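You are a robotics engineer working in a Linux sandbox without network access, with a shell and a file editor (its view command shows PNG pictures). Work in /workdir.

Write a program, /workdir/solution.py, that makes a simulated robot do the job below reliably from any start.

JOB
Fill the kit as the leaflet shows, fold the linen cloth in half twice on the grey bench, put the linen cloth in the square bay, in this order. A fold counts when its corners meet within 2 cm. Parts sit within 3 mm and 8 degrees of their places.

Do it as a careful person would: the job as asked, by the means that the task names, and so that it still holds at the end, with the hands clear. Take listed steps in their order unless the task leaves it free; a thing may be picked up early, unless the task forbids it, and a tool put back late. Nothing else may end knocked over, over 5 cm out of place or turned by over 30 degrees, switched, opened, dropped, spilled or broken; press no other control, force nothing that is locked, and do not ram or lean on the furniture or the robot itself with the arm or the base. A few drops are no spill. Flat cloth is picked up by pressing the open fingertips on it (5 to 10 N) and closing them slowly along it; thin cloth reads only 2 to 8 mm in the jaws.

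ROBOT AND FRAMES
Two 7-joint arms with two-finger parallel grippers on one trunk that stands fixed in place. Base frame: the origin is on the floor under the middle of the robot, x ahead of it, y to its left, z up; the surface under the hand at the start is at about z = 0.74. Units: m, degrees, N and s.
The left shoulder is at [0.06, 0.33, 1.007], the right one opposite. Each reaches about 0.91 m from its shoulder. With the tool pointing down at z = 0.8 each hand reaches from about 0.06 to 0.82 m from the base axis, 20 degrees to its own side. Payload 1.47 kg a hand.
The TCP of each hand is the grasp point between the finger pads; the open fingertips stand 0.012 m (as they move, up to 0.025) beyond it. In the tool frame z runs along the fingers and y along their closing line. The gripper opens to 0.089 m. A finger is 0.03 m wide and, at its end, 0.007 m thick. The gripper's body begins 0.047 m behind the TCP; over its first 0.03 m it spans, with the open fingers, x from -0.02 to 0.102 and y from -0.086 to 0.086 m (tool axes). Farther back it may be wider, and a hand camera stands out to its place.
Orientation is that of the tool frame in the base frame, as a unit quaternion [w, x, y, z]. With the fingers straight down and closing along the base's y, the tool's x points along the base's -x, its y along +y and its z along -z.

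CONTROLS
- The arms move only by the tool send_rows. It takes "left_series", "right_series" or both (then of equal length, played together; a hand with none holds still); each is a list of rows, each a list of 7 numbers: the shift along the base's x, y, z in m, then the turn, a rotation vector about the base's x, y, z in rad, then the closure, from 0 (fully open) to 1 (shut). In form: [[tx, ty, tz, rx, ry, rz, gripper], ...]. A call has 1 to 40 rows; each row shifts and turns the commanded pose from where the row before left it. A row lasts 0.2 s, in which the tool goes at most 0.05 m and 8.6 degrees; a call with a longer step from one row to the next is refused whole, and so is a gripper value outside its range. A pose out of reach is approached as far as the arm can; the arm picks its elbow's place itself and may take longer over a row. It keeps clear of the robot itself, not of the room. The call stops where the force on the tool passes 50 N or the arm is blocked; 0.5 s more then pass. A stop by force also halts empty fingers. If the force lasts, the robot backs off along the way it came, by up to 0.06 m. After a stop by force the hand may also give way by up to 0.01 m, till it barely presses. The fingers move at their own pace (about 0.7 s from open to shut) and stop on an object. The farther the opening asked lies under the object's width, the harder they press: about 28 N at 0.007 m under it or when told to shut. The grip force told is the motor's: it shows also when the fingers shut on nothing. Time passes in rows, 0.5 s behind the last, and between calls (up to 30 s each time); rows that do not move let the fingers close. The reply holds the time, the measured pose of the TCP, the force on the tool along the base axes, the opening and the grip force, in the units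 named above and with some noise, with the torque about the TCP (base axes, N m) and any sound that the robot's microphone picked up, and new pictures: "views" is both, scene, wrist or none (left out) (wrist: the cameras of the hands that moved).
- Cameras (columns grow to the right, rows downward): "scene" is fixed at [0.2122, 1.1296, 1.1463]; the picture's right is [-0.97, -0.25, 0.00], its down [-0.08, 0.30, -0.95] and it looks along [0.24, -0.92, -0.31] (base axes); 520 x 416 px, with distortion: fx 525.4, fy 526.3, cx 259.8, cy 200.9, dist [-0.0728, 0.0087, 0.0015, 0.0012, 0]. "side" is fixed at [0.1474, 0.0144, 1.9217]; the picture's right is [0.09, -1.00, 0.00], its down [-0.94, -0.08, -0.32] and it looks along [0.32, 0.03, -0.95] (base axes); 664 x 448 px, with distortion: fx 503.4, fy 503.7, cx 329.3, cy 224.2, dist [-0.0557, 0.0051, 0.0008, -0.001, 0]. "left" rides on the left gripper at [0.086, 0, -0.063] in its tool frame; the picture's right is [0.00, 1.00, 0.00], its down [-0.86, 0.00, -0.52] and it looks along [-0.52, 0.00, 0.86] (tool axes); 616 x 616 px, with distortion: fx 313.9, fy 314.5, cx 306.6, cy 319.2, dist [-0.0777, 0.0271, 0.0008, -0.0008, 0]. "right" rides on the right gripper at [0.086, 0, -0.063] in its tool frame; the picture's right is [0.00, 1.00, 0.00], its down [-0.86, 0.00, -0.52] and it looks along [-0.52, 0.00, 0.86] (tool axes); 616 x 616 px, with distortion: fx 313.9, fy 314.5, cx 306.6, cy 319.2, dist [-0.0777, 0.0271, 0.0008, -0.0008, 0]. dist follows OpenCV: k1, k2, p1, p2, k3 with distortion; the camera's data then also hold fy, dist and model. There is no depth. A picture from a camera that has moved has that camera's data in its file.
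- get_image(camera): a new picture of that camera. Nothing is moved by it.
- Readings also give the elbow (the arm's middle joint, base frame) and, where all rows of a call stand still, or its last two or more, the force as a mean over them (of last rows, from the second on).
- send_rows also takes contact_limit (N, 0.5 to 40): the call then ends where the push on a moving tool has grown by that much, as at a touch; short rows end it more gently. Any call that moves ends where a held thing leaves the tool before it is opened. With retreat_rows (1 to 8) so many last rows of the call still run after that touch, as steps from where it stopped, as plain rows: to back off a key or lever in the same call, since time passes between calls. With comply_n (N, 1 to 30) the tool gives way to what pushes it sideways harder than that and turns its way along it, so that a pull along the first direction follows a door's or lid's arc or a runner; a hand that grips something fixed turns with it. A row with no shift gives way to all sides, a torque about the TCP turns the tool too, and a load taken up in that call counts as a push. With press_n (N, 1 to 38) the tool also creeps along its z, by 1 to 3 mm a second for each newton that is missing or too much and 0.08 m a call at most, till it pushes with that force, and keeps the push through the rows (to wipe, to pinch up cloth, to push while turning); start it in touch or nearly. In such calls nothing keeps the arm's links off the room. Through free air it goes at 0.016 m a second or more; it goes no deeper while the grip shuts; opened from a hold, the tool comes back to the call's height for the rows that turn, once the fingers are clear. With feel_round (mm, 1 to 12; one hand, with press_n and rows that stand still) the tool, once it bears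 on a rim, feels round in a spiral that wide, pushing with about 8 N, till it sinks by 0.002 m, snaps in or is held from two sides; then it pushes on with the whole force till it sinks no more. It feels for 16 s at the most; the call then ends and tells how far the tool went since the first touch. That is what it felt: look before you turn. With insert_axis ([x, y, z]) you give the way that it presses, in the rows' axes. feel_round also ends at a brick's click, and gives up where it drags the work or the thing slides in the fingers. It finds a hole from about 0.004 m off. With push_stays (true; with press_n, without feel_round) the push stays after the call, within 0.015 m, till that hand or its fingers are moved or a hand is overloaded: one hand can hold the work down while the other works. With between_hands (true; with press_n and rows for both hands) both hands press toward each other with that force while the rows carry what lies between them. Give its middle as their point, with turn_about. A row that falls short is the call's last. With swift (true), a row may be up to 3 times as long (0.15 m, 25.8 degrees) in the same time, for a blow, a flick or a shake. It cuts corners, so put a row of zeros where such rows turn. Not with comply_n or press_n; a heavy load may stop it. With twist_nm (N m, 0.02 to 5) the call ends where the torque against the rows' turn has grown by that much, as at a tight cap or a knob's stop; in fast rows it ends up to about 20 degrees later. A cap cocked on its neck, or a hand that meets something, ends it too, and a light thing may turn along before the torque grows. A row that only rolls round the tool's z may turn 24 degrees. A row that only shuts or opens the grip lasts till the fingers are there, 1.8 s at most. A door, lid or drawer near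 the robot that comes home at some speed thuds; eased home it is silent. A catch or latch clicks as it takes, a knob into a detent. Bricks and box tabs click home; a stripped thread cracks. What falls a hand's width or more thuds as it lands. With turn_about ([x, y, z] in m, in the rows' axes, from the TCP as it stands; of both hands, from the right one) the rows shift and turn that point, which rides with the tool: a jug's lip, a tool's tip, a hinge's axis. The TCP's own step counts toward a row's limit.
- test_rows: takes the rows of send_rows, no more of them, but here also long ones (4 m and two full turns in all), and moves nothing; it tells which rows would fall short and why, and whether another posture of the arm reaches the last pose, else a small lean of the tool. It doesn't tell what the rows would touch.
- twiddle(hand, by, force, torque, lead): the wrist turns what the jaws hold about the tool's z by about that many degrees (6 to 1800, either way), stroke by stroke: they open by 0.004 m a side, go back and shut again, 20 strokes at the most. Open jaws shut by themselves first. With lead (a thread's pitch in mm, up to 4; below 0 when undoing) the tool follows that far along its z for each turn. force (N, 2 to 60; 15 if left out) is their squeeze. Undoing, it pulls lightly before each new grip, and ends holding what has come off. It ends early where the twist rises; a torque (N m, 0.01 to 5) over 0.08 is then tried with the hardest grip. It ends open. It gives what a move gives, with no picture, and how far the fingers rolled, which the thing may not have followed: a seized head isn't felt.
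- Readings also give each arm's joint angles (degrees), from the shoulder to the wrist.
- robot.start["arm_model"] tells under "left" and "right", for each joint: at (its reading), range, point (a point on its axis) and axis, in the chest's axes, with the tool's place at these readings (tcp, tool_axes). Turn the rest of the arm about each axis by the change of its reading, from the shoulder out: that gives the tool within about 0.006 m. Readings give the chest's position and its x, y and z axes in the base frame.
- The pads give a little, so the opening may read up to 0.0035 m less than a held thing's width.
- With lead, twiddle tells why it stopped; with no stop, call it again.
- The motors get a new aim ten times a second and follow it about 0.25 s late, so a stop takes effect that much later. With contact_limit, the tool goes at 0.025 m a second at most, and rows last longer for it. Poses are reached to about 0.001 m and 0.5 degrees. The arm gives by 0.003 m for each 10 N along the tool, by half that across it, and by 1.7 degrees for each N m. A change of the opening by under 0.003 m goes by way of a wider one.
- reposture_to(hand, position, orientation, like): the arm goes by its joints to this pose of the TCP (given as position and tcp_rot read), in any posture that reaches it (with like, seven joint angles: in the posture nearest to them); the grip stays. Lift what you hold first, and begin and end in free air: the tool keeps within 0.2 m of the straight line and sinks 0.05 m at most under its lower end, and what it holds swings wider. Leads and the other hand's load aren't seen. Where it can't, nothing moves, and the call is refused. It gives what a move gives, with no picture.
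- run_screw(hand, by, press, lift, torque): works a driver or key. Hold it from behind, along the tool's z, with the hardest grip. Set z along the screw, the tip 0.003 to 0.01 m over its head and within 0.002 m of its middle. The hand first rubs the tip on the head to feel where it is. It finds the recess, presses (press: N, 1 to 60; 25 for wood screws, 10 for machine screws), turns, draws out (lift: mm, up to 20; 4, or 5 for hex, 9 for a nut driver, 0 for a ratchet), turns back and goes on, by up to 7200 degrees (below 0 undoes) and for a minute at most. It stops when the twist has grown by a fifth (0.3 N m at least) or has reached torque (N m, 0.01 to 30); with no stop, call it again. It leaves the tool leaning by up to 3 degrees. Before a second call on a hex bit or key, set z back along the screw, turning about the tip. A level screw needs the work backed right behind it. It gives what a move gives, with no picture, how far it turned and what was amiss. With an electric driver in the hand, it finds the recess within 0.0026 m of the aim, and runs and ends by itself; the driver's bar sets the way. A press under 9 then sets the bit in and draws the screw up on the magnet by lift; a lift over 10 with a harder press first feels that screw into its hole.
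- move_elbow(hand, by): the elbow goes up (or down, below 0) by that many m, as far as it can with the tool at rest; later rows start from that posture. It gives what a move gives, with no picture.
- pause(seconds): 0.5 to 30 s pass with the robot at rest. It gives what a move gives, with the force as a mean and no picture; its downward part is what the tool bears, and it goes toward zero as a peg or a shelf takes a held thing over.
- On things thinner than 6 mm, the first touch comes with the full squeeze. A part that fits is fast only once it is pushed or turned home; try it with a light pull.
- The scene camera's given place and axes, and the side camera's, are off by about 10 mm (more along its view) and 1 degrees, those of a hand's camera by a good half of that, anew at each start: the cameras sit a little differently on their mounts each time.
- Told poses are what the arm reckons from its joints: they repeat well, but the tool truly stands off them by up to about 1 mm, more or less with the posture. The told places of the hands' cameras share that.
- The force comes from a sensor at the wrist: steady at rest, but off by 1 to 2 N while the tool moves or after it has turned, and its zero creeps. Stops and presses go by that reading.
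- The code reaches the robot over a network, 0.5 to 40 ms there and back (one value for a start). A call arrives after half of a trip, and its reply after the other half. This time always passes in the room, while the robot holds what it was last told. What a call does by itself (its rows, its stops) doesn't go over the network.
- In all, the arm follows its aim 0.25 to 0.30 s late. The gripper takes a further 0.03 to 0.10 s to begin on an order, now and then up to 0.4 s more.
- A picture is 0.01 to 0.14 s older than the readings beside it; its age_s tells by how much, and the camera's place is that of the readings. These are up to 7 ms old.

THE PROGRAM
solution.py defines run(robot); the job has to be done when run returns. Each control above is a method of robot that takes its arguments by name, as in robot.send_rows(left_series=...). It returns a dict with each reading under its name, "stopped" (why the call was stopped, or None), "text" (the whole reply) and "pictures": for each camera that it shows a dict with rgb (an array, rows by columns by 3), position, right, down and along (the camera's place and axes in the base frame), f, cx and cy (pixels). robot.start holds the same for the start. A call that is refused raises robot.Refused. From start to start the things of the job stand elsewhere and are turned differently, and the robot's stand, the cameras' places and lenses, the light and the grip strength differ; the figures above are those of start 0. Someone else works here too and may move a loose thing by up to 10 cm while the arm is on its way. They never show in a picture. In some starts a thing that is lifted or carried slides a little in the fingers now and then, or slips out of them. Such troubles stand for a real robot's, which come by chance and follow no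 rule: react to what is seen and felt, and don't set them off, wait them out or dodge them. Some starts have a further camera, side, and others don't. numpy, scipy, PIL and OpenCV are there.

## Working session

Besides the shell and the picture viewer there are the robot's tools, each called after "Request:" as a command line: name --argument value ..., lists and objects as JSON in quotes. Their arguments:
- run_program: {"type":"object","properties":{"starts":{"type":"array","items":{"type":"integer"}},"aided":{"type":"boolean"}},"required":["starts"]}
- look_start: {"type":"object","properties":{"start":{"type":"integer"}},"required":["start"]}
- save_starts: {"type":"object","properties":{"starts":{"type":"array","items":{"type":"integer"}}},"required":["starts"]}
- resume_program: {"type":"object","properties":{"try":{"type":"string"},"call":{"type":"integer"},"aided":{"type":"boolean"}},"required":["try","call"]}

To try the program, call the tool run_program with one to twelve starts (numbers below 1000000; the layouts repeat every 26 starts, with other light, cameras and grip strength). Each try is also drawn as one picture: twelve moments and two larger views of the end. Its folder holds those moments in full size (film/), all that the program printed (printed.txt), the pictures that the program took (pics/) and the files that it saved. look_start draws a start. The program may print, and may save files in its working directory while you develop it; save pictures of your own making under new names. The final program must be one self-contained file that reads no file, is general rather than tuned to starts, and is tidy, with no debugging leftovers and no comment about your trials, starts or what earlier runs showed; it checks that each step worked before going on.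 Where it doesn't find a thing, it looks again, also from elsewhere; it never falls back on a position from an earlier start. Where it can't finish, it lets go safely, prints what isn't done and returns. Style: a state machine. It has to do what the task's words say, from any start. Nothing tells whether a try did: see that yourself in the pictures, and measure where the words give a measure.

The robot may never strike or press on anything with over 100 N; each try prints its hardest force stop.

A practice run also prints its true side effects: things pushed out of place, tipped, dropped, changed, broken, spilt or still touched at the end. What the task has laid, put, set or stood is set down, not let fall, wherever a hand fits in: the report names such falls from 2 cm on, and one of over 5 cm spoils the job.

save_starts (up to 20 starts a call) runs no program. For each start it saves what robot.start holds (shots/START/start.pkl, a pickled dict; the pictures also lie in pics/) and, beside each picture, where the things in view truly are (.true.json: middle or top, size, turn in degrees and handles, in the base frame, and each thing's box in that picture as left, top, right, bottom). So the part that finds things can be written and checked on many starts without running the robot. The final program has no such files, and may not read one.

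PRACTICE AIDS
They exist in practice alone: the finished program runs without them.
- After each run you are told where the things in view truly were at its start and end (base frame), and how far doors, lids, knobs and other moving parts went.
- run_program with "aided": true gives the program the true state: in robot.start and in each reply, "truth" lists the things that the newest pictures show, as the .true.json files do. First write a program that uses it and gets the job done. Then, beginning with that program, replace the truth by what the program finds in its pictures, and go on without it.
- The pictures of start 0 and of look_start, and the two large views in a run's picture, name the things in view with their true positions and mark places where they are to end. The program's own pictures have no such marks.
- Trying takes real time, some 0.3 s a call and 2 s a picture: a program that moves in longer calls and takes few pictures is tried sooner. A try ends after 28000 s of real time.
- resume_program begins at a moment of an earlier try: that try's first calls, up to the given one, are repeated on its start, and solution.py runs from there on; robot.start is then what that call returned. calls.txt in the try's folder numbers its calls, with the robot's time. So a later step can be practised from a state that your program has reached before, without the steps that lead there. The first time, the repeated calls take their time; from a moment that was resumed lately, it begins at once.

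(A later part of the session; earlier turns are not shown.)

Request:
resume_program --try "032_start0" --call 69 --aided true

```text
start 0: the program ran to its end; ended at 300 s after 50 calls; force stops 0; side effects: none; picture: runs/034_start0/film.png
truly, at the start (base frame, m): green gel jar middle [0.432, 0.355, 0.766], turned -100.0 degrees; blue gel jar middle [0.445, 0.298, 0.766], turned 0.0 degrees; pink gel jar middle [0.364, 0.533, 0.754], turned -78.0 degrees; purple gel jar middle [0.515, 0.377, 0.766], turned 95.0 degrees; beige gel jar middle [0.505, 0.295, 0.766], turned 107.0 degrees; ring mould middle [0.427, 0.523, 0.751], turned 147.0 degrees; mixing beaker middle [0.626, 0.405, 0.772], turned 27.0 degrees; gloss bottle middle [0.385, 0.438, 0.791], turned 125.0 degrees; yellow tint bottle middle [0.377, 0.35, 0.787], turned -49.0 degrees; red tint bottle middle [0.666, 0.339, 0.787], turned 37.0 degrees; small resin bottle middle [0.588, 0.497, 0.787], turned 167.0 degrees; linen cloth middle [0.571, -0.324, 0.76], its own corners [[0.644, -0.424, 0.741], [0.592, -0.345, 0.741], [0.525, -0.253, 0.741], [0.463, -0.361, 0.741]], 25% lying open; grey bench top [0.735, 0.205, 0.74], turned -90.0 degrees; square bay top [0.512, -0.006, 0.757], turned -90.0 degrees; class kit middle [0.512, 0.077, 0.762], turned -90.0 degrees; kit board middle [0.63, 0.175, 0.75], turned -90.0 degrees
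truly, at the end (base frame, m): green gel jar middle [0.432, 0.355, 0.766], turned -100.0 degrees; blue gel jar middle [0.445, 0.298, 0.766], turned 0.0 degrees; pink gel jar middle [0.364, 0.533, 0.754], turned -78.0 degrees; purple gel jar middle [0.515, 0.377, 0.766], turned 95.0 degrees; beige gel jar middle [0.505, 0.295, 0.766], turned 107.0 degrees; ring mould middle [0.427, 0.523, 0.751], turned 147.0 degrees; mixing beaker middle [0.626, 0.405, 0.772], turned 27.0 degrees; gloss bottle middle [0.385, 0.438, 0.791], turned 125.0 degrees; yellow tint bottle middle [0.377, 0.35, 0.787], turned -49.0 degrees; red tint bottle middle [0.666, 0.339, 0.787], turned 37.0 degrees; small resin bottle middle [0.588, 0.497, 0.787], turned 167.0 degrees; linen cloth middle [0.439, -0.277, 0.743], its own corners [[0.385, -0.41, 0.746], [0.385, -0.395, 0.747], [0.36, -0.167, 0.741], [0.373, -0.153, 0.741]], 46% lying open; grey bench top [0.735, 0.205, 0.74], turned -90.0 degrees; square bay top [0.512, -0.006, 0.757], turned -90.0 degrees; class kit middle [0.512, 0.077, 0.762], turned -90.0 degrees; kit board middle [0.63, 0.175, 0.75], turned -90.0 degrees
```

```bash
cd /workdir && ./show 034_start0 0 5 320
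```

```text
3 0.04 0 open 2.0 22.3 fz 2.6 moved in [ 4. 10. 15.  4.] torque [ 0.18 -0.09  0.02]
     after [1.  6.  9.9 0. ] 0.757
6 0.04 0 open 2.5 13.9 fz 9.0 moved in [18.1 19.  26.8 21.9] torque [ 0.21 -0.1   0.02]
     after [ 4.1  2.1 11.8  6.8] 0.762
18 0.04 0 open 4.5 7.1 fz 17.7 moved in [15.7 16.7 15.3 15.3] torque [ 0.13 -0.06  0.  ]
     after [10.6 11.6 11.3 11.3] 0.771
6 0.04 25 open 2.7 20.3 fz 5.8 moved in [13.  17.9 16.3 15.2] torque [ 0.16 -0.03  0.09]
     after [-2. -2. -7. -9.] 0.769
3 0.04 25 open 2.5 28.2 fz 2.5 moved in [3.8 7.8 9.9 5.1] torque [0.23 0.01 0.11]
     after [-3.2 -2.1 -0.2 -3. ] 0.769
```

View /workdir/v/a.png

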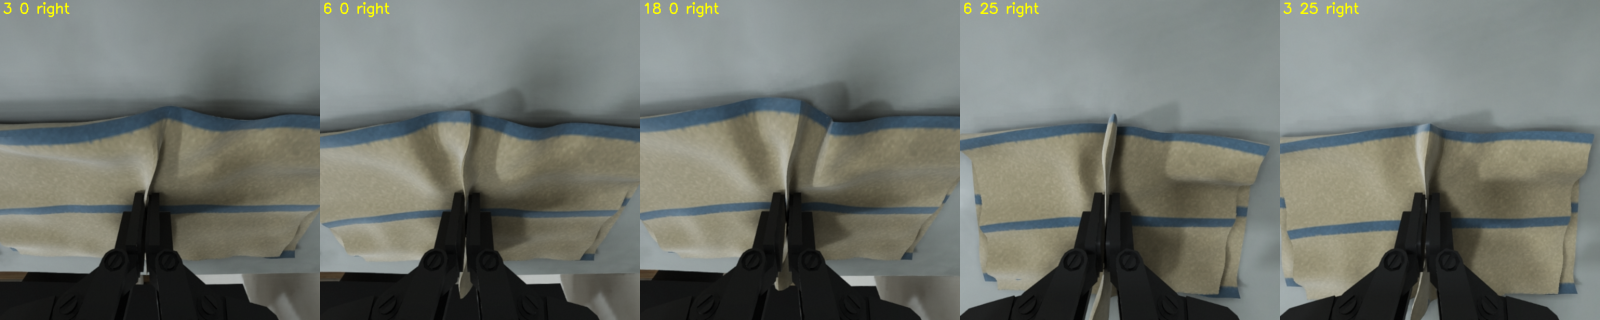

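```bash
cd /workdir && wc -l src/*.py dev/*.py && cat src/a_base.py src/b_motion.py
```

```text
    87 src/a_base.py
   268 src/b_motion.py
   107 src/c_camera.py
   231 src/d_kit.py
   241 src/e_parts.py
   173 src/f_plan.py
   181 src/g_filler.py
   169 src/h_cloth.py
   242 src/i_folder.py
   124 src/z_job.py
     2 dev/arm.py
    57 dev/cl0.py
    17 dev/cl1.py
    38 dev/devlib.py
    26 dev/e1.py
    14 dev/e10.py
    27 dev/e2.py
    16 dev/e3.py
    30 dev/e4.py
    15 dev/e5.py
    15 dev/e6.py
    28 dev/e7.py
    22 dev/e8.py
    18 dev/e9.py
    16 dev/f1.py
    19 dev/f2.py
    45 dev/g0.py
    10 dev/g1.py
     7 dev/g2.py
    12 dev/g3.py
    17 dev/g4.py
    12 dev/g5.py
     8 dev/g6.py
    15 dev/g7.py
    14 dev/g8.py
    23 dev/h0.py
    43 dev/k1.py
    39 dev/k2.py
    26 dev/kin.py
    49 dev/lib0.py
    23 dev/n1.py
    35 dev/s1.py
    20 dev/s2.py
    24 dev/t_col.py
    35 dev/t_parts.py
    26 dev/t_plan.py
  2666 total
"""Fill the class kit, fold the linen cloth twice and lay it in the square bay.

The job runs as a state machine (class Job, at the end).  Everything is found
with the two hand cameras, which are first calibrated on the kit's pockets.
Lengths are in metres and angles in degrees unless a name says otherwise.
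"""
import itertools
from collections import Counter
from dataclasses import dataclass, replace
from enum import Enum, auto
from functools import cached_property, lru_cache

import cv2
import numpy as np
from scipy import ndimage
from scipy.optimize import least_squares
from scipy.spatial.transform import Rotation


class Trouble(Exception):
    """A step did not work; the state machine decides what follows."""


# --------------------------------------------------------------------------
# Geometry
# --------------------------------------------------------------------------

UP = np.array([0.0, 0.0, 1.0])
TOOL_DOWN = np.diag([-1.0, 1.0, -1.0])


def vec(*parts):
    return np.hstack(parts).astype(float)


def norm(v):
    return np.linalg.norm(v, axis=-1)


def unit(v):
    v = np.asarray(v, float)
    return v / np.maximum(norm(v), 1e-12)[..., None]


def wrap(angle):
    return (angle + 180.0) % 360.0 - 180.0


def bearing(v):
    return np.degrees(np.arctan2(v[..., 1], v[..., 0]))


def heading(angle):
    return np.array([np.cos(np.radians(angle)), np.sin(np.radians(angle)), 0.0])


def angle_between(a, b):
    return np.degrees(np.arccos(np.clip(unit(a) @ unit(b), -1.0, 1.0)))


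def turn(axis, angle):
    return from_rotvec(unit(axis) * np.radians(angle))


def from_rotvec(v):
    return cv2.Rodrigues(np.asarray(v, float))[0]


def to_rotvec(matrix):
    return Rotation.from_matrix(matrix).as_rotvec()


def swing(a, b):
    """Rotation vector of the least turn that takes direction a to direction b."""
    return unit(np.cross(a, b)) * np.radians(angle_between(a, b))


def tool_frame(yaw, lean=0.0):
    """Fingers down with the camera toward -heading(yaw); lean tips them under the camera."""
    return turn(UP, yaw) @ turn([0, 1, 0], lean) @ TOOL_DOWN


def yaw_and_swing(frame):
    tip = swing(-UP, frame[:, 2])
    return bearing(-(from_rotvec(-tip) @ frame)[:, 0]), tip


# --------------------------------------------------------------------------
# Arms
# --------------------------------------------------------------------------

FULL_OPENING = 0.0887
TIP_BEYOND_TCP = 0.025
WRIST_BEHIND_TCP = 0.247
WRIST_OFFSET = 0.076
WRIST_RANGE = (0.165, 0.640)
ROW_SHIFT = 0.04
ROW_TURN = 8.0
ROWS_PER_CALL = 40


def closure_for(opening):
    return float(np.clip(1.0 - opening / FULL_OPENING, 0.0, 1.0))


def tip_beyond(opening):
    """The fingers swing: the wider they stand, the less they reach beyond the TCP."""
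    return TIP_BEYOND_TCP - 9.3 * (opening / 2 - 0.007) ** 2


def gripper_boxes(opening):
    """The gripper as boxes in the tool frame, each as its low and its high corner."""
    half, tip = opening / 2, tip_beyond(opening)
    finger = [((-0.0155, half, tip - 0.010), (0.0155, half + 0.0075, tip)),
              ((-0.0160, half, tip - 0.050), (0.0160, half + 0.0135, tip - 0.010)),
              ((-0.0160, half, tip - 0.058), (0.0160, half + 0.0300, tip - 0.044)),
              ((-0.0160, half, tip - 0.100), (0.0160, half + 0.0500, tip - 0.056))]
    mirrored = [((low[0], -high[1], low[2]), (high[0], -low[1], high[2])) for low, high in finger]
    body = [((-0.024, -0.052, -0.080), (0.024, 0.052, -0.046)),
            ((-0.057, -0.052, -0.250), (0.060, 0.052, -0.078)),
            ((0.060, -0.026, -0.120), (0.106, 0.026, -0.060))]
    return np.array(finger + mirrored + body)


def gripper_points(position, frame, opening):
    boxes = gripper_boxes(opening)
    shares = np.array(list(itertools.product((0, 0.25, 0.5, 0.75, 1), (0, 0.5, 1), (0, 0.5, 1))))
    return position + (boxes[:, :1] + shares * (boxes[:, 1:] - boxes[:, :1])).reshape(-1, 3) @ frame.T


class Chain:
    """An arm's joints, from the model that the robot tells at the start."""

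    def __init__(self, model, chest):
        self.rest = vec(model["at"])
        self.points = np.array(model["point"]) + vec(chest)
        self.axes = unit(model["axis"])
        self.limits = np.array(model["range"]).T
        self.tcp, self.frame = vec(model["tcp"]) + vec(chest), np.array(model["tool_axes"]).T

    def pose(self, angles):
        """Place and frame of the tool, and point and axis of each joint."""
        frame, shift, points, axes = np.eye(3), np.zeros(3), [], []
        for point, axis, angle in zip(self.points, self.axes, angles - self.rest):
            points.append(frame @ point + shift)
            axes.append(frame @ axis)
            frame = frame @ turn(axis, angle)
            shift = points[-1] - frame @ point
        return frame @ self.tcp + shift, frame @ self.frame, np.array(points), np.array(axes)

    def solve(self, position, frame, angles, free=np.ones(7)):
        """Joint angles for a pose, found from the given ones; None if there are none."""
        for _ in range(60):
            at, turned, points, axes = self.pose(angles)
            error = vec(position - at, 0.3 * to_rotvec(frame @ turned.T))
            if norm(error) < 1e-3:
                return angles
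            jacobian = np.vstack([np.cross(axes, at - points).T, 0.3 * axes.T]) * free
            step = jacobian.T @ np.linalg.solve(jacobian @ jacobian.T + 1e-4 * np.eye(6), error)
            angles = np.clip(angles + np.degrees(step) * min(1.0, 0.3 / (abs(step).max() + 1e-9)), *self.limits)
        return None

    def elbow(self, angles):
        return self.pose(angles)[2][2]


@dataclass
class Way:
    """A waypoint; what is left out stays as it is."""
    position: np.ndarray = None
    frame: np.ndarray = None
    closure: float = None
    step: float = ROW_SHIFT
    rows: int = 1


class Hand:
    """One arm with its gripper and camera; keeps track of the commanded pose."""

    def __init__(self, rig, side):
        self.rig, self.side = rig, side
        model = rig.state["arm_model"][side]
        self.chain = Chain(model, rig.state["chest position"])
        self.shoulder = self.chain.points[0]
        self.mirror = np.sign(self.chain.axes[0, 2])
        self.closure = closure_for(self.opening)
        self.mount_error, self.colour_cast = np.zeros(6), np.zeros(2)
        self.resync()

    def reading(self, name):
        return np.array(self.rig.state[f"{self.side}_{name}"], float)

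    @property
    def opening(self):
        return float(self.reading("opening"))

    @property
    def force(self):
        return self.reading("contact_force")

    def measured(self):
        w, x, y, z = self.reading("tcp_rot")
        return self.reading("position"), Rotation.from_quat([x, y, z, w]).as_matrix()

    def resync(self):
        self.position, self.frame = self.measured()

    def azimuth(self, position, frame):
        return bearing(position - WRIST_BEHIND_TCP * frame[:, 2] - self.shoulder)

    def roll(self, position, frame):
        """How far a pose turns the last joint from the middle of its range."""
        return wrap(yaw_and_swing(frame)[0] - self.azimuth(position, frame) - 180.0)

    def reach_margin(self, position, frame):
        """Distance by which a pose lies inside the arm's range."""
        along = frame[:, 2]
        arm = position - WRIST_BEHIND_TCP * along - self.shoulder
        ahead = arm @ along
        span = np.hypot(ahead, norm(arm - ahead * along) - WRIST_OFFSET)
        return min(span - WRIST_RANGE[0], WRIST_RANGE[1] - span)

    def can_take(self, position, frame, margin=0.0):
        return self.reach_margin(position, frame) > margin and abs(self.roll(position, frame)) < 160.0

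    def within_reach(self, way, margin=0.02):
        """The waypoint, drawn in or out as far as the arm's range asks."""
        outward = heading(bearing(way.position - self.shoulder))
        for shift in sorted(np.arange(-0.3, 0.2, 0.01), key=abs):
            if self.reach_margin(way.position + shift * outward, way.frame) > margin:
                return replace(way, position=way.position + shift * outward)
        raise Trouble("a pose was out of reach")

    def legs(self, ways):
        """Start and end of each leg, with yaws unwound so that the last joint stays in range."""
        yaw, tip = yaw_and_swing(self.frame)
        middle = self.azimuth(self.position, self.frame) - 180.0
        guess = middle - self.mirror * self.reading("joint angles")[6]
        here = vec(self.position, guess + wrap(yaw - guess), tip, self.closure)
        frame, legs = self.frame, []
        for way in ways:
            there = here.copy()
            if way.position is not None:
                there[:3] = way.position
            if way.frame is not None:
                frame = way.frame
                yaw, there[4:7] = yaw_and_swing(frame)
                middle += wrap(self.azimuth(there[:3], frame) - 180.0 - middle)
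                there[3] = middle + wrap(yaw - middle)
            if way.closure is not None:
                there[7] = way.closure
            turned = abs(there[3] - here[3]) + np.degrees(norm(there[4:7] - here[4:7]))
            count = max(way.rows, norm(there[:3] - here[:3]) / way.step, turned / ROW_TURN)
            legs.append((here, there, int(np.ceil(count - 1e-6))))
            here = there
        return legs

    def rows(self, legs):
        """Rows for send_rows, each with the commanded pose it leads to."""
        position, frame, rows = self.position, self.frame, []
        for here, there, count in legs:
            for share in np.arange(1, count + 1) / count:
                at = here + (there - here) * share
                new_frame = from_rotvec(at[4:7]) @ tool_frame(at[3])
                row = vec(at[:3] - position, to_rotvec(new_frame @ frame.T), np.clip(at[7], 0.0, 1.0))
                position, frame = at[:3], new_frame
                rows.append((row.tolist(), position, frame))
        return rows

    def move(self, *ways, **options):
        return self.rig.play({self: self.rows(self.legs(ways))}, **options)

    def easy_posture(self, position, frame):
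        """Joint angles for a pose, with the elbow high and not outside the shoulder."""
        def awkwardness(angles):
            elbow = self.chain.elbow(angles) - self.shoulder
            return 4.0 * max(0.0, -self.mirror * elbow[1]) + abs(angles[2]) / 1000.0

        azimuth, roll = self.azimuth(position, frame), self.roll(position, frame)
        postures = []
        for twist in (0.0, -20.0, 20.0, -40.0, 40.0):
            guess = vec(self.mirror * azimuth - twist, 0, twist, 90, 0, 80, -self.mirror * roll)
            postures.append(self.chain.solve(position, frame, guess, free=vec(1, 1, 0, 1, 1, 1, 1)))
        return min((angles for angles in postures if angles is not None), key=awkwardness, default=None)

    def travel(self, way):
        """A long move through free air that ends in an easy posture."""
        angles = self.easy_posture(way.position, way.frame)
        if angles is None:
            raise Trouble("a pose was out of reach")
        x, y, z, w = Rotation.from_matrix(way.frame).as_quat()
        try:
            reply = self.rig.note(self.rig.robot.reposture_to(
                hand=self.side, position=way.position.tolist(), orientation=[w, x, y, z], like=angles.tolist()))
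        except self.rig.robot.Refused as refusal:
            raise Trouble(f"move refused: {refusal}") from None
        self.resync()
        if reply["stopped"]:
            raise Trouble(reply["stopped"])

    def feasible(self, *ways):
        rows = [row for row, _, _ in self.rows(self.legs(ways))][:ROWS_PER_CALL]
        reply = self.rig.robot.test_rows(**{f"{self.side}_series": rows})
        return "would fall short" not in reply["text"]

    def look(self):
        self.rig.wait(0.5)
        reply = self.rig.note(self.rig.robot.get_image(camera=self.side))
        return View(reply["pictures"][self.side], self)


class Rig:
    """The robot with its latest readings."""

    def __init__(self, robot):
        self.robot = robot
        self.state = dict(robot.start)
        self.left, self.right = Hand(self, "left"), Hand(self, "right")

    def note(self, reply):
        self.state.update(reply)
        return reply

    def wait(self, seconds):
        self.note(self.robot.pause(seconds=seconds))

    def together(self, ways, **options):
        """Move the hands so that each passes its waypoints at the same moments as the other."""
        legs = {hand: hand.legs(own) for hand, own in ways.items()}
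        counts = np.max([[leg[2] for leg in own] for own in legs.values()], 0)
        return self.play({hand: hand.rows([(*leg[:2], count) for leg, count in zip(own, counts)])
                          for hand, own in legs.items()}, **options)

    def play(self, plans, **options):
        """Send the rows.  True where a touch that was asked for ended the move."""
        for first in range(0, len(next(iter(plans.values()))), ROWS_PER_CALL):
            part = {hand: rows[first:first + ROWS_PER_CALL] for hand, rows in plans.items()}
            series = {f"{hand.side}_series": [row[0] for row in rows] for hand, rows in part.items()}
            try:
                reply = self.note(self.robot.send_rows(views="none", **series, **options))
            except self.robot.Refused as refusal:
                raise Trouble(f"move refused: {refusal}") from None
            short = "out of reach" in reply["text"]
            for hand, rows in part.items():
                row, hand.position, hand.frame = rows[-1]
                hand.closure = row[6]
                if reply["stopped"] or short or "press_n" in options:
                    hand.resync()
            if reply["stopped"] and ("as much as was asked" in reply["stopped"] or "feel_round" in options):
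                return True
            if reply["stopped"] or short:
                raise Trouble(reply["stopped"] or "a pose was out of reach")
        return False
```

```bash
cd /workdir && cat src/h_cloth.py src/i_folder.py
```

```text
# --------------------------------------------------------------------------
# Seeing the cloth
# --------------------------------------------------------------------------

CLOTH_SIDE = 0.27
CELL = 0.001
MAP_ORIGIN = np.array([BENCH_FRONT + 0.002, BENCH_END + 0.01])
TAN_HUE = (0.19, -0.335)
BLUE_HUE = (-0.34, 0.30)


@dataclass
class Corner:
    """A corner of the cloth's outline, with the directions of its two edges."""
    tip: np.ndarray
    edges: np.ndarray  # the bluer one first
    blue: np.ndarray  # for each edge, how much of it is lined by a stripe
    score: float

    @property
    def inward(self):
        return unit(self.edges.sum(0))

    @property
    def striped(self):
        return self.blue[0] > 0.6 and self.blue[1] < 0.5


@dataclass
class Box:
    """The smallest rectangle around the cloth's outline."""
    middle: np.ndarray
    back: np.ndarray  # toward the edge that trailed when the cloth was laid
    depth: float
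    width: float

    @property
    def across(self):
        return np.cross(self.back, UP)

    def at(self, back, across):
        """The point at these shares of the way from the middle to the sides."""
        return self.middle + back * self.depth / 2 * self.back + across * self.width / 2 * self.across


def disc(radius):
    return cv2.getStructuringElement(cv2.MORPH_ELLIPSE, (2 * radius + 1,) * 2)


def bench_hue(hues):
    """The least tan of the frequent hues."""
    if len(hues) < 100:
        raise Trouble("the bench does not show")
    tries = hues[::len(hues) // 50]
    counts = np.sum(norm(hues - tries[:, None]) < 0.08, 1)
    frequent = tries[counts > 0.3 * counts.max()]
    best = frequent[np.argmin(frequent @ TAN_HUE)]
    return np.median(hues[norm(hues - best) < 0.15], 0)


class ClothMap:
    """The bench right of the kit from above: where it shows, where there is cloth, and where its stripes."""

    def __init__(self, kit, shown, cloth, blue):
        self.kit, self.shown, self.cloth, self.blue = kit, shown, cloth, blue
        mask = cv2.morphologyEx(np.uint8(cloth > 0.5), cv2.MORPH_OPEN, disc(1))
        contours = cv2.findContours(mask, cv2.RETR_EXTERNAL, cv2.CHAIN_APPROX_NONE)[0]
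        contour = max(contours, key=cv2.contourArea, default=np.zeros((1, 1, 2), np.int32))
        self.mask = cv2.drawContours(np.zeros_like(mask), [contour], 0, 1, -1)
        self.area = self.mask.sum() * CELL ** 2
        if self.area < 0.004:
            raise Trouble("the cloth does not show")
        self.outline = self.to_base(contour[:, 0])
        self.middle = self.to_base(np.argwhere(self.mask).mean(0)[::-1])

    @classmethod
    def of_view(cls, view, kit):
        ground = kit.to_base(level_grid(np.arange(MAP_ORIGIN[0], 0.40, CELL), np.arange(MAP_ORIGIN[1], -0.10, CELL), 0.0))
        ground[..., 2] = kit.surface(ground) + 0.001
        shown = (view.sample(view.clear, ground) > 0.99) & (kit.surface(ground, 0.003) <= BOARD_Z)
        hue = view.sample(view.tones, ground)[..., 1:]
        hue = hue - bench_hue(hue[shown & (ground[..., 2] < BOARD_Z)][::20])
        redder_than_tan = hue @ unit((-TAN_HUE[1], TAN_HUE[0]))
        tan = ramp(hue @ unit(TAN_HUE) / norm(TAN_HUE), 0.25, 0.75)
        tan *= ramp(redder_than_tan, np.where(kit.surface(ground, 0.012) > BENCH_Z, 0.16, 0.5), 0.08)
        blue = ramp(hue @ unit(BLUE_HUE) / norm(BLUE_HUE), 0.2, 0.6)
        return cls(kit, shown, cv2.morphologyEx(np.maximum(tan, blue), cv2.MORPH_CLOSE, disc(2)) * shown, blue * shown)

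    @classmethod
    def agreed(cls, maps):
        """What several maps have in common."""
        looks = np.sum([each.shown for each in maps], 0)
        cloth = np.min([np.where(each.shown, each.cloth, looks > 0) for each in maps], 0)
        return cls(maps[0].kit, looks > 0, cloth, np.sum([each.blue for each in maps], 0) / np.maximum(looks, 1))

    def to_base(self, pixels):
        places = MAP_ORIGIN + CELL * np.asarray(pixels, float)[..., ::-1]
        return self.kit.to_base(np.concatenate([places, np.full_like(places[..., :1], BENCH_Z)], -1))

    def at(self, image, points):
        return sample(np.float32(image), ((self.kit.from_base(points)[..., :2] - MAP_ORIGIN) / CELL)[..., ::-1])

    def box(self, toward):
        (x, y), size, angle = cv2.minAreaRect(np.float32(self.outline[:, :2]))
        quarters = round(wrap(bearing(toward) - angle) / 90.0)
        return Box(vec(x, y, BENCH_Z), heading(angle + 90.0 * quarters), size[quarters % 2], size[1 - quarters % 2])

    def gap(self, point):
        return norm(self.outline - point).min()

    @cached_property
    def corners(self):
        """The corners of the outline that are about right-angled, the most clear-cut first."""
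        path = ndimage.gaussian_filter1d(self.outline, 1.0, 0, mode="wrap")
        lengths = np.cumsum(norm(path - np.roll(path, 1, 0)))
        reach, found = np.arange(0.004, 0.0221, 0.001), []
        for here in np.arange(0.0, lengths[-1], 0.0015):
            arms = np.stack([np.interp(here + np.outer((-1, 1), reach), lengths, axis, period=lengths[-1])
                             for axis in path.T], -1)
            middles, edges = arms.mean(1), unit(np.einsum("ijk,j->ik", arms, reach - reach.mean()))
            angle = angle_between(*edges)
            if not 45.0 < angle < 120.0:
                continue
            along = np.linalg.solve(np.column_stack([edges[0, :2], -edges[1, :2]]), (middles[1] - middles[0])[:2])
            tip = middles[0] + along[0] * edges[0]
            inward = unit(edges.sum(0))
            if self.at(self.mask, tip + 0.012 * inward) < 0.5 or self.at(self.shown, tip + 0.01 * circle(8)).min() < 0.5:
                continue
            crooked = np.sqrt(np.mean(norm(np.cross(arms - middles[:, None], edges[:, None])) ** 2))
            flaws = vec((angle - 85.0) / 30.0, crooked / 0.001, norm(self.outline - tip).min() / 0.004)
            sideways = unit(inward - (edges @ inward)[:, None] * edges)
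            blue = self.at(self.blue, tip + edges[:, None] * (reach + 0.004)[:, None] + 0.0035 * sideways[:, None]).mean(1)
            order = np.argsort(-blue)
            found.append(Corner(tip, edges[order], blue[order], float(np.exp(-0.5 * flaws @ flaws))))
        corners = []
        for corner in sorted(found, key=lambda corner: -corner.score):
            if all(norm(corner.tip - other.tip) > 0.015 for other in corners):
                corners.append(corner)
        return corners


class Cloth:
    """The cloth as several views show it."""

    def __init__(self, views, kit):
        self.views, self.maps = views, [ClothMap.of_view(view, kit) for view in views]
        self.map = ClothMap.agreed(self.maps)

    @cached_property
    def corners(self):
        """Corners that the views agree on, each at its height over the bench, the most clear-cut first."""
        heights, found = np.arange(0.0, 0.04, 0.001), []
        sightings = [(corner, view, corner.tip + np.outer(heights / (view.place[2] - BENCH_Z), view.place - corner.tip))
                     for view, each in zip(self.views, self.maps) for corner in each.corners]
        for corner, _, ray in sightings:
            support = np.array([other.score * np.exp(-0.5 * (norm(other_ray - ray) / 0.004) ** 2)
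                                * (other.inward @ corner.inward > 0.7) for other, _, other_ray in sightings])
            level = np.argmax(support.sum(0) - heights)
            weights = support[:, level] / support[:, level].sum()
            tip, blue = (weights @ np.array(values) for values in zip(*((s[2][level], s[0].blue) for s in sightings)))
            score = support[:, level].sum() / len(self.views) * np.exp(-heights[level] / 0.04)
            found.append((score + 0.1 * corner.score, Corner(tip, corner.edges, blue, score)))
        corners = []
        for _, corner in sorted(found, key=lambda entry: -entry[0]):
            if all(norm((corner.tip - other.tip)[:2]) > 0.02 for other in corners):
                corners.append(corner)
        return corners


# --------------------------------------------------------------------------
# Handling the cloth
# --------------------------------------------------------------------------

HOLD_OPENING = 0.001
HOVER = 0.08
FREE_Z = 0.9
TRUNK_FRONT = 0.2
ATTITUDES = np.array(list(itertools.product((0, 180), range(-60, 61, 15), (0, 15, 30, 42, -15))))


def nip_offset(frame):
    """From the TCP to the lowest edge of the shut fingertips."""
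    return frame @ vec(-0.015 * np.clip(frame[2, 0] / 0.17, -1.0, 1.0), 0.0, TIP_BEYOND_TCP)


@dataclass
class Pinch:
    """Where a hand takes the cloth, and the way in which the ridge between its pads should run."""
    hand: Hand
    point: np.ndarray
    ridge: float
    opening: float
    flap: float  # length of the cloth that it takes up ahead of the nip
    slack: float = 0.0  # by how much the ridge may run askew
    force: float = 7.0


@dataclass
class Course:
    """A way to draw hanging cloth out flat: the nips' path, with the fingers' tilt toward the trailing cloth."""
    path: np.ndarray
    tilts: np.ndarray
    back: np.ndarray
    ridge: float
    cost: float


@dataclass(eq=False)
class Stance:
    """An attitude of the tool (its flip, how far it stands askew, its lean), and its waypoints at a row of places."""
    attitude: np.ndarray
    ways: list
    cost: float

    def way(self, index, lift=0.0, **options):
        return Way(self.ways[index].position + lift * UP, self.ways[index].frame, **options)


@dataclass
class Plan:
    """For each pinch, the hand's stance at it and along the course."""
    cost: float
    pinches: list = None
    course: Course = None
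    takes: list = None
    carries: list = None


def trailing_path(length, run):
    """Distances short of the end, heights and tilts, by which cloth that hangs this long is laid and dragged taut."""
    shares = np.array([1.0, 0.75, 0.5, 0.25, 0.1])
    return [(run + 0.02, length + 0.04, 40.0), *zip(run * shares, length * shares ** 0.8, 40.0 * shares)]


def combing_path(length, run):
    """Likewise for cloth that is lowered in front of the bench and drawn in over its edge."""
    return [(run, length + 0.06, 25.0), (run, 0.05, 25.0), (0.05, 0.025, 5.0)]


class Folder:
    """The steps by which the hands open, fold and carry the cloth."""

    def __init__(self, rig, scene):
        self.rig, self.scene, self.kit = rig, scene, scene.kit
        self.obstacles, self.last_seen = scene.obstacles(), self.kit.at(0.05, -0.39, BENCH_Z)
        self.back = heading(0.0)

    def has_room(self, stance, opening):
        gaps = np.array([self.scene.gaps(way.position, way.frame, opening, self.obstacles) for way in stance.ways])
        return np.all(gaps > (0.015, -0.003))

    def are_apart(self, stances, opening):
        """Whether hands that stand so keep clear of each other."""
        return all(self.scene.gaps(one.position, one.frame, opening, gripper_points(other.position, other.frame, opening))[0] > 0.015
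                   for one, other in itertools.permutations([stance.ways[0] for stance in stances], 2))

    def course(self, middle, yaw, side, depth, pinch, start, cost):
        """The course that ends with the cloth at its place, and with a last stroke over the pinched flap."""
        back = side * heading(yaw)
        path = np.array([*start, (0.015, 0.01, 0.0), (0.0, 0.003, 0.0), (-pinch.opening, 0.0, 0.0)])
        points = middle + (pinch.flap - depth / 2) * back + path[:, :2] @ np.array([back, UP])
        return Course(self.kit.to_base(points), path[:, 2], side * heading(yaw + self.kit.yaw), yaw + self.kit.yaw - 90.0, cost)

    def courses(self, depth, width, pinch, best_side=0):
        """Ways to lay cloth of this size on the bench.

        Seen from the left hand toward the right one, it comes to lie on the left side (1) or on the right (-1)."""
        length = depth - pinch.flap
        for yaw, farther, side in itertools.product((0, 12, 24, 36), (0.0, 0.05, 0.1), (1, -1)):
            half = abs(turn(UP, yaw)) @ vec(depth, width, 0.0) / 2
            middle = vec(BENCH_FRONT + 0.022 + half[0] + farther, BOARD_Y[0] - 0.025 - half[1], BENCH_Z)
            starts = [(trailing_path(length, length + trail), 0.5 + (0.15 - trail) / 0.04) for trail in (0.15, 0.11, 0.07)]
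            if side < 0:
                to_edge = (2 * half[0] + farther + 0.052) / heading(yaw)[0] - pinch.flap
                starts = [(combing_path(length, to_edge), 0.0), *starts[1:]]
            for start, cost in starts:
                cost += yaw / 24.0 + farther / 0.1 + 4.0 * (side == -best_side)
                course = self.course(middle, yaw, side, depth, pinch, start, cost)
                if course.path[:, 0].min() - abs(course.back[1]) * width / 2 > TRUNK_FRONT:
                    yield course

    def stances(self, pinch, points, ridge, tilts):
        """The stances in which a hand reaches all the points, tilted as given, with its ridge running this way."""
        hand = pinch.hand
        for attitude in ATTITUDES[abs(ATTITUDES[:, 1]) <= pinch.slack]:
            flip, askew, lean = attitude
            frames = tilts @ tool_frame(ridge + flip + askew, lean)
            ways = [Way(point - nip_offset(frame), frame) for point, frame in zip(points, frames)]
            margin = min(hand.reach_margin(way.position, way.frame) for way in ways)
            if margin > 0.008 and all(hand.can_take(way.position, way.frame) for way in ways):
                yield Stance(attitude, ways, (askew / 40.0) ** 2 + (lean / 40.0) ** 2 + ramp(margin, 0.03, 0.0))

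    def takes(self, pinches):
        """The best ways for the hands to stand at their pinches at one time, a few for each way to face."""
        options = [[stance for stance in self.stances(pinch, (pinch.point, pinch.point + HOVER * UP), pinch.ridge, [np.eye(3)] * 2)
                    if self.has_room(stance, pinch.opening)] for pinch in pinches]
        chosen, counts = [], Counter()
        for stances in sorted(itertools.product(*options), key=lambda stances: sum(stance.cost for stance in stances)):
            flips = tuple(stance.attitude[0] for stance in stances)
            if counts[flips] < 15 and self.are_apart(stances, pinches[0].opening):
                counts[flips] += 1
                chosen.append(stances)
        return chosen

    def plan(self, pinches, span, courses):
        """The best way to lay the cloth by pinches that are held this far apart."""
        def strain(take, carry):
            flipped, askew, lean = carry.attitude - take.attitude
            return np.inf if flipped else take.cost + carry.cost + (askew / 25.0) ** 2 + (lean / 20.0) ** 2

        @lru_cache(maxsize=None)
        def best_carry(hand, take, carries):
            for carry in sorted(carries, key=lambda carry: strain(take, carry)):
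                rolls = [hand.roll(stance.ways[0].position, stance.ways[0].frame) for stance in (take, carry)]
                if strain(take, carry) < best.cost and abs(rolls[1] - rolls[0]) < 170.0 and has_room(carry):
                    return strain(take, carry), carry
            return np.inf, None

        opening, choices, best = pinches[0].opening, self.takes(pinches), Plan(np.inf)
        has_room = lru_cache(maxsize=None)(lambda stance: self.has_room(stance, opening))
        for course in sorted(courses, key=lambda course: course.cost):
            if not choices or course.cost + sum(take.cost for take in choices[0]) > best.cost:
                break
            tilts = np.array([turn(np.cross(course.back, UP), tilt) for tilt in course.tilts])
            options = [tuple(self.stances(pinch, course.path + (index - 0.5) * span * heading(course.ridge), course.ridge, tilts))
                       for index, pinch in enumerate(pinches)]
            for takes in choices:
                costs, carries = zip(*(best_carry(pinch.hand, *pair) for pinch, *pair in zip(pinches, takes, options)))
                if course.cost + sum(costs) < best.cost and self.are_apart(carries, opening):
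                    best = Plan(course.cost + sum(costs), pinches, course, takes, carries)
        return best

    def approach(self, pinch, stance):
        """Bring the open fingers over a pinch."""
        hand = pinch.hand
        hand.move(Way(vec(hand.position[:2], max(hand.position[2], FREE_Z)), closure=closure_for(pinch.opening)))
        hand.move(hand.within_reach(stance.way(0, FREE_Z - stance.ways[0].position[2]), 0.008), stance.way(0, HOVER))

    def take(self, pinch, stance):
        """Press the open fingertips on the cloth and close them slowly along it."""
        down = stance.way(0, 0.005, step=0.015)
        down.position += (TIP_BEYOND_TCP - tip_beyond(pinch.opening)) * down.frame[:, 2]
        pinch.hand.move(down)
        pinch.hand.move(Way(rows=4), Way(closure=closure_for(HOLD_OPENING), rows=int(pinch.opening / 0.0035)), Way(rows=3),
                        press_n=pinch.force, insert_axis=[0.0, 0.0, -1.0])

    def lay(self, plan):
        """Pinch the cloth, lift it, draw it out along the course, and stroke the pinched ridges down."""
        if plan.course is None:
            raise Trouble("the hands cannot get at the cloth")
        hands = [pinch.hand for pinch in plan.pinches]
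        for step, index in itertools.product((self.approach, self.take), reversed(range(len(hands)))):
            step(plan.pinches[index], plan.takes[index])
        self.rig.together({hand: [take.way(0, HOVER, step=0.015), carry.way(0, step=0.02), Way(rows=5)]
                           for hand, take, carry in zip(hands, plan.takes, plan.carries)})
        self.rig.together({hand: [replace(way, step=0.015) for way in carry.ways[1:-1]]
                           for hand, carry in zip(hands, plan.carries)})
        self.back, self.last_seen = plan.course.back, plan.course.path[-2] + 0.08 * plan.course.back
        self.rig.together({hand: [Way(closure=closure_for(plan.pinches[0].opening), rows=3), Way(rows=2),
                                  carry.way(-1, step=0.008), Way(rows=2), carry.way(-1, HOVER, step=0.02)]
                           for hand, carry in zip(hands, plan.carries)})
        if len(hands) == 2:
            self.withdraw_left()

    def withdraw_left(self):
        hand = self.rig.left
        hand.move(Way(hand.position + 0.04 * UP + 0.04 * heading(bearing(hand.shoulder - hand.position))))
        hand.travel(Way(vec(0.36, 0.2, LOOK_Z), tool_frame(-200.0)))

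    def look(self, distance=0.32):
        hand, views = self.rig.right, []
        yaws = (-110.0, -180.0, -250.0)
        hand.move(Way(vec(hand.position[:2], max(hand.position[2], FREE_Z)), closure=0.0))
        for yaw in yaws if hand.roll(hand.position, hand.frame) > 0 else yaws[::-1]:
            way = hand.within_reach(viewpoint(self.last_seen, distance, yaw, 15.0, 12.0))
            hand.move(way) if views else hand.travel(way)
            views.append(hand.look())
        cloth = Cloth(views, self.kit)
        self.last_seen = cloth.map.middle
        return cloth

    def plan_opening(self, first, second, edges):
        """The plan that lays the cloth out by two corners, whose given edges join them."""
        pinches = []
        for hand, corner, edge, sign in zip((self.rig.left, self.rig.right), (first, second), edges, (1, -1)):
            along, across = corner.edges[edge], corner.edges[1 - edge]
            point = corner.tip + 0.017 * along + 0.014 * across
            pinches.append(Pinch(hand, vec(point[:2], self.kit.surface(point)), bearing(sign * along), 0.035, 0.03, 45.0))
        return self.plan(pinches, 0.23, self.courses(CLOTH_SIDE, CLOTH_SIDE, pinches[0]))

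    def plan_first_fold(self, cloth):
        """The plan that lifts the open cloth by its middle line and lays it with the half that trailed on top."""
        box, points = cloth.map.box(self.back), []
        for end in (-1.0, 1.0):
            local = (cloth.map.outline - box.at(0.0, end)) @ np.array([box.back, end * box.across]).T
            back = np.percentile(local[(local[:, 0] > 0.05) & (abs(local[:, 1] + 0.03) < 0.015), 0], 50) - CLOTH_SIDE / 2
            across = np.median(local[(abs(local[:, 0] - back) < 0.02) & (local[:, 1] > -0.05), 1]) - 0.012
            points.append(box.at(0.0, end) + back * box.back + across * end * box.across)
        left, right = sorted(points, key=lambda point: norm(point - self.rig.left.shoulder))
        pinches = [Pinch(hand, point, bearing(right - left), 0.04, 0.02) for hand, point in ((self.rig.left, left), (self.rig.right, right))]
        side = int(np.sign(np.cross(right - left, box.back)[2]))
        return self.plan(pinches, norm(right - left), self.courses(CLOTH_SIDE / 2, CLOTH_SIDE, pinches[0], side))

    def plan_second_fold(self, cloth, opening=0.06):
        box = cloth.map.box(self.back)
        pinch = Pinch(self.rig.right, box.middle, bearing(box.back), opening, opening / 2, force=10.0)
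        courses = list(self.courses(CLOTH_SIDE / 2, CLOTH_SIDE / 2 + 0.1, pinch))
        return min((self.plan([replace(pinch, ridge=pinch.ridge + flip)], 0.0, courses) for flip in (0.0, 180.0)),
                   key=lambda plan: plan.cost)
```

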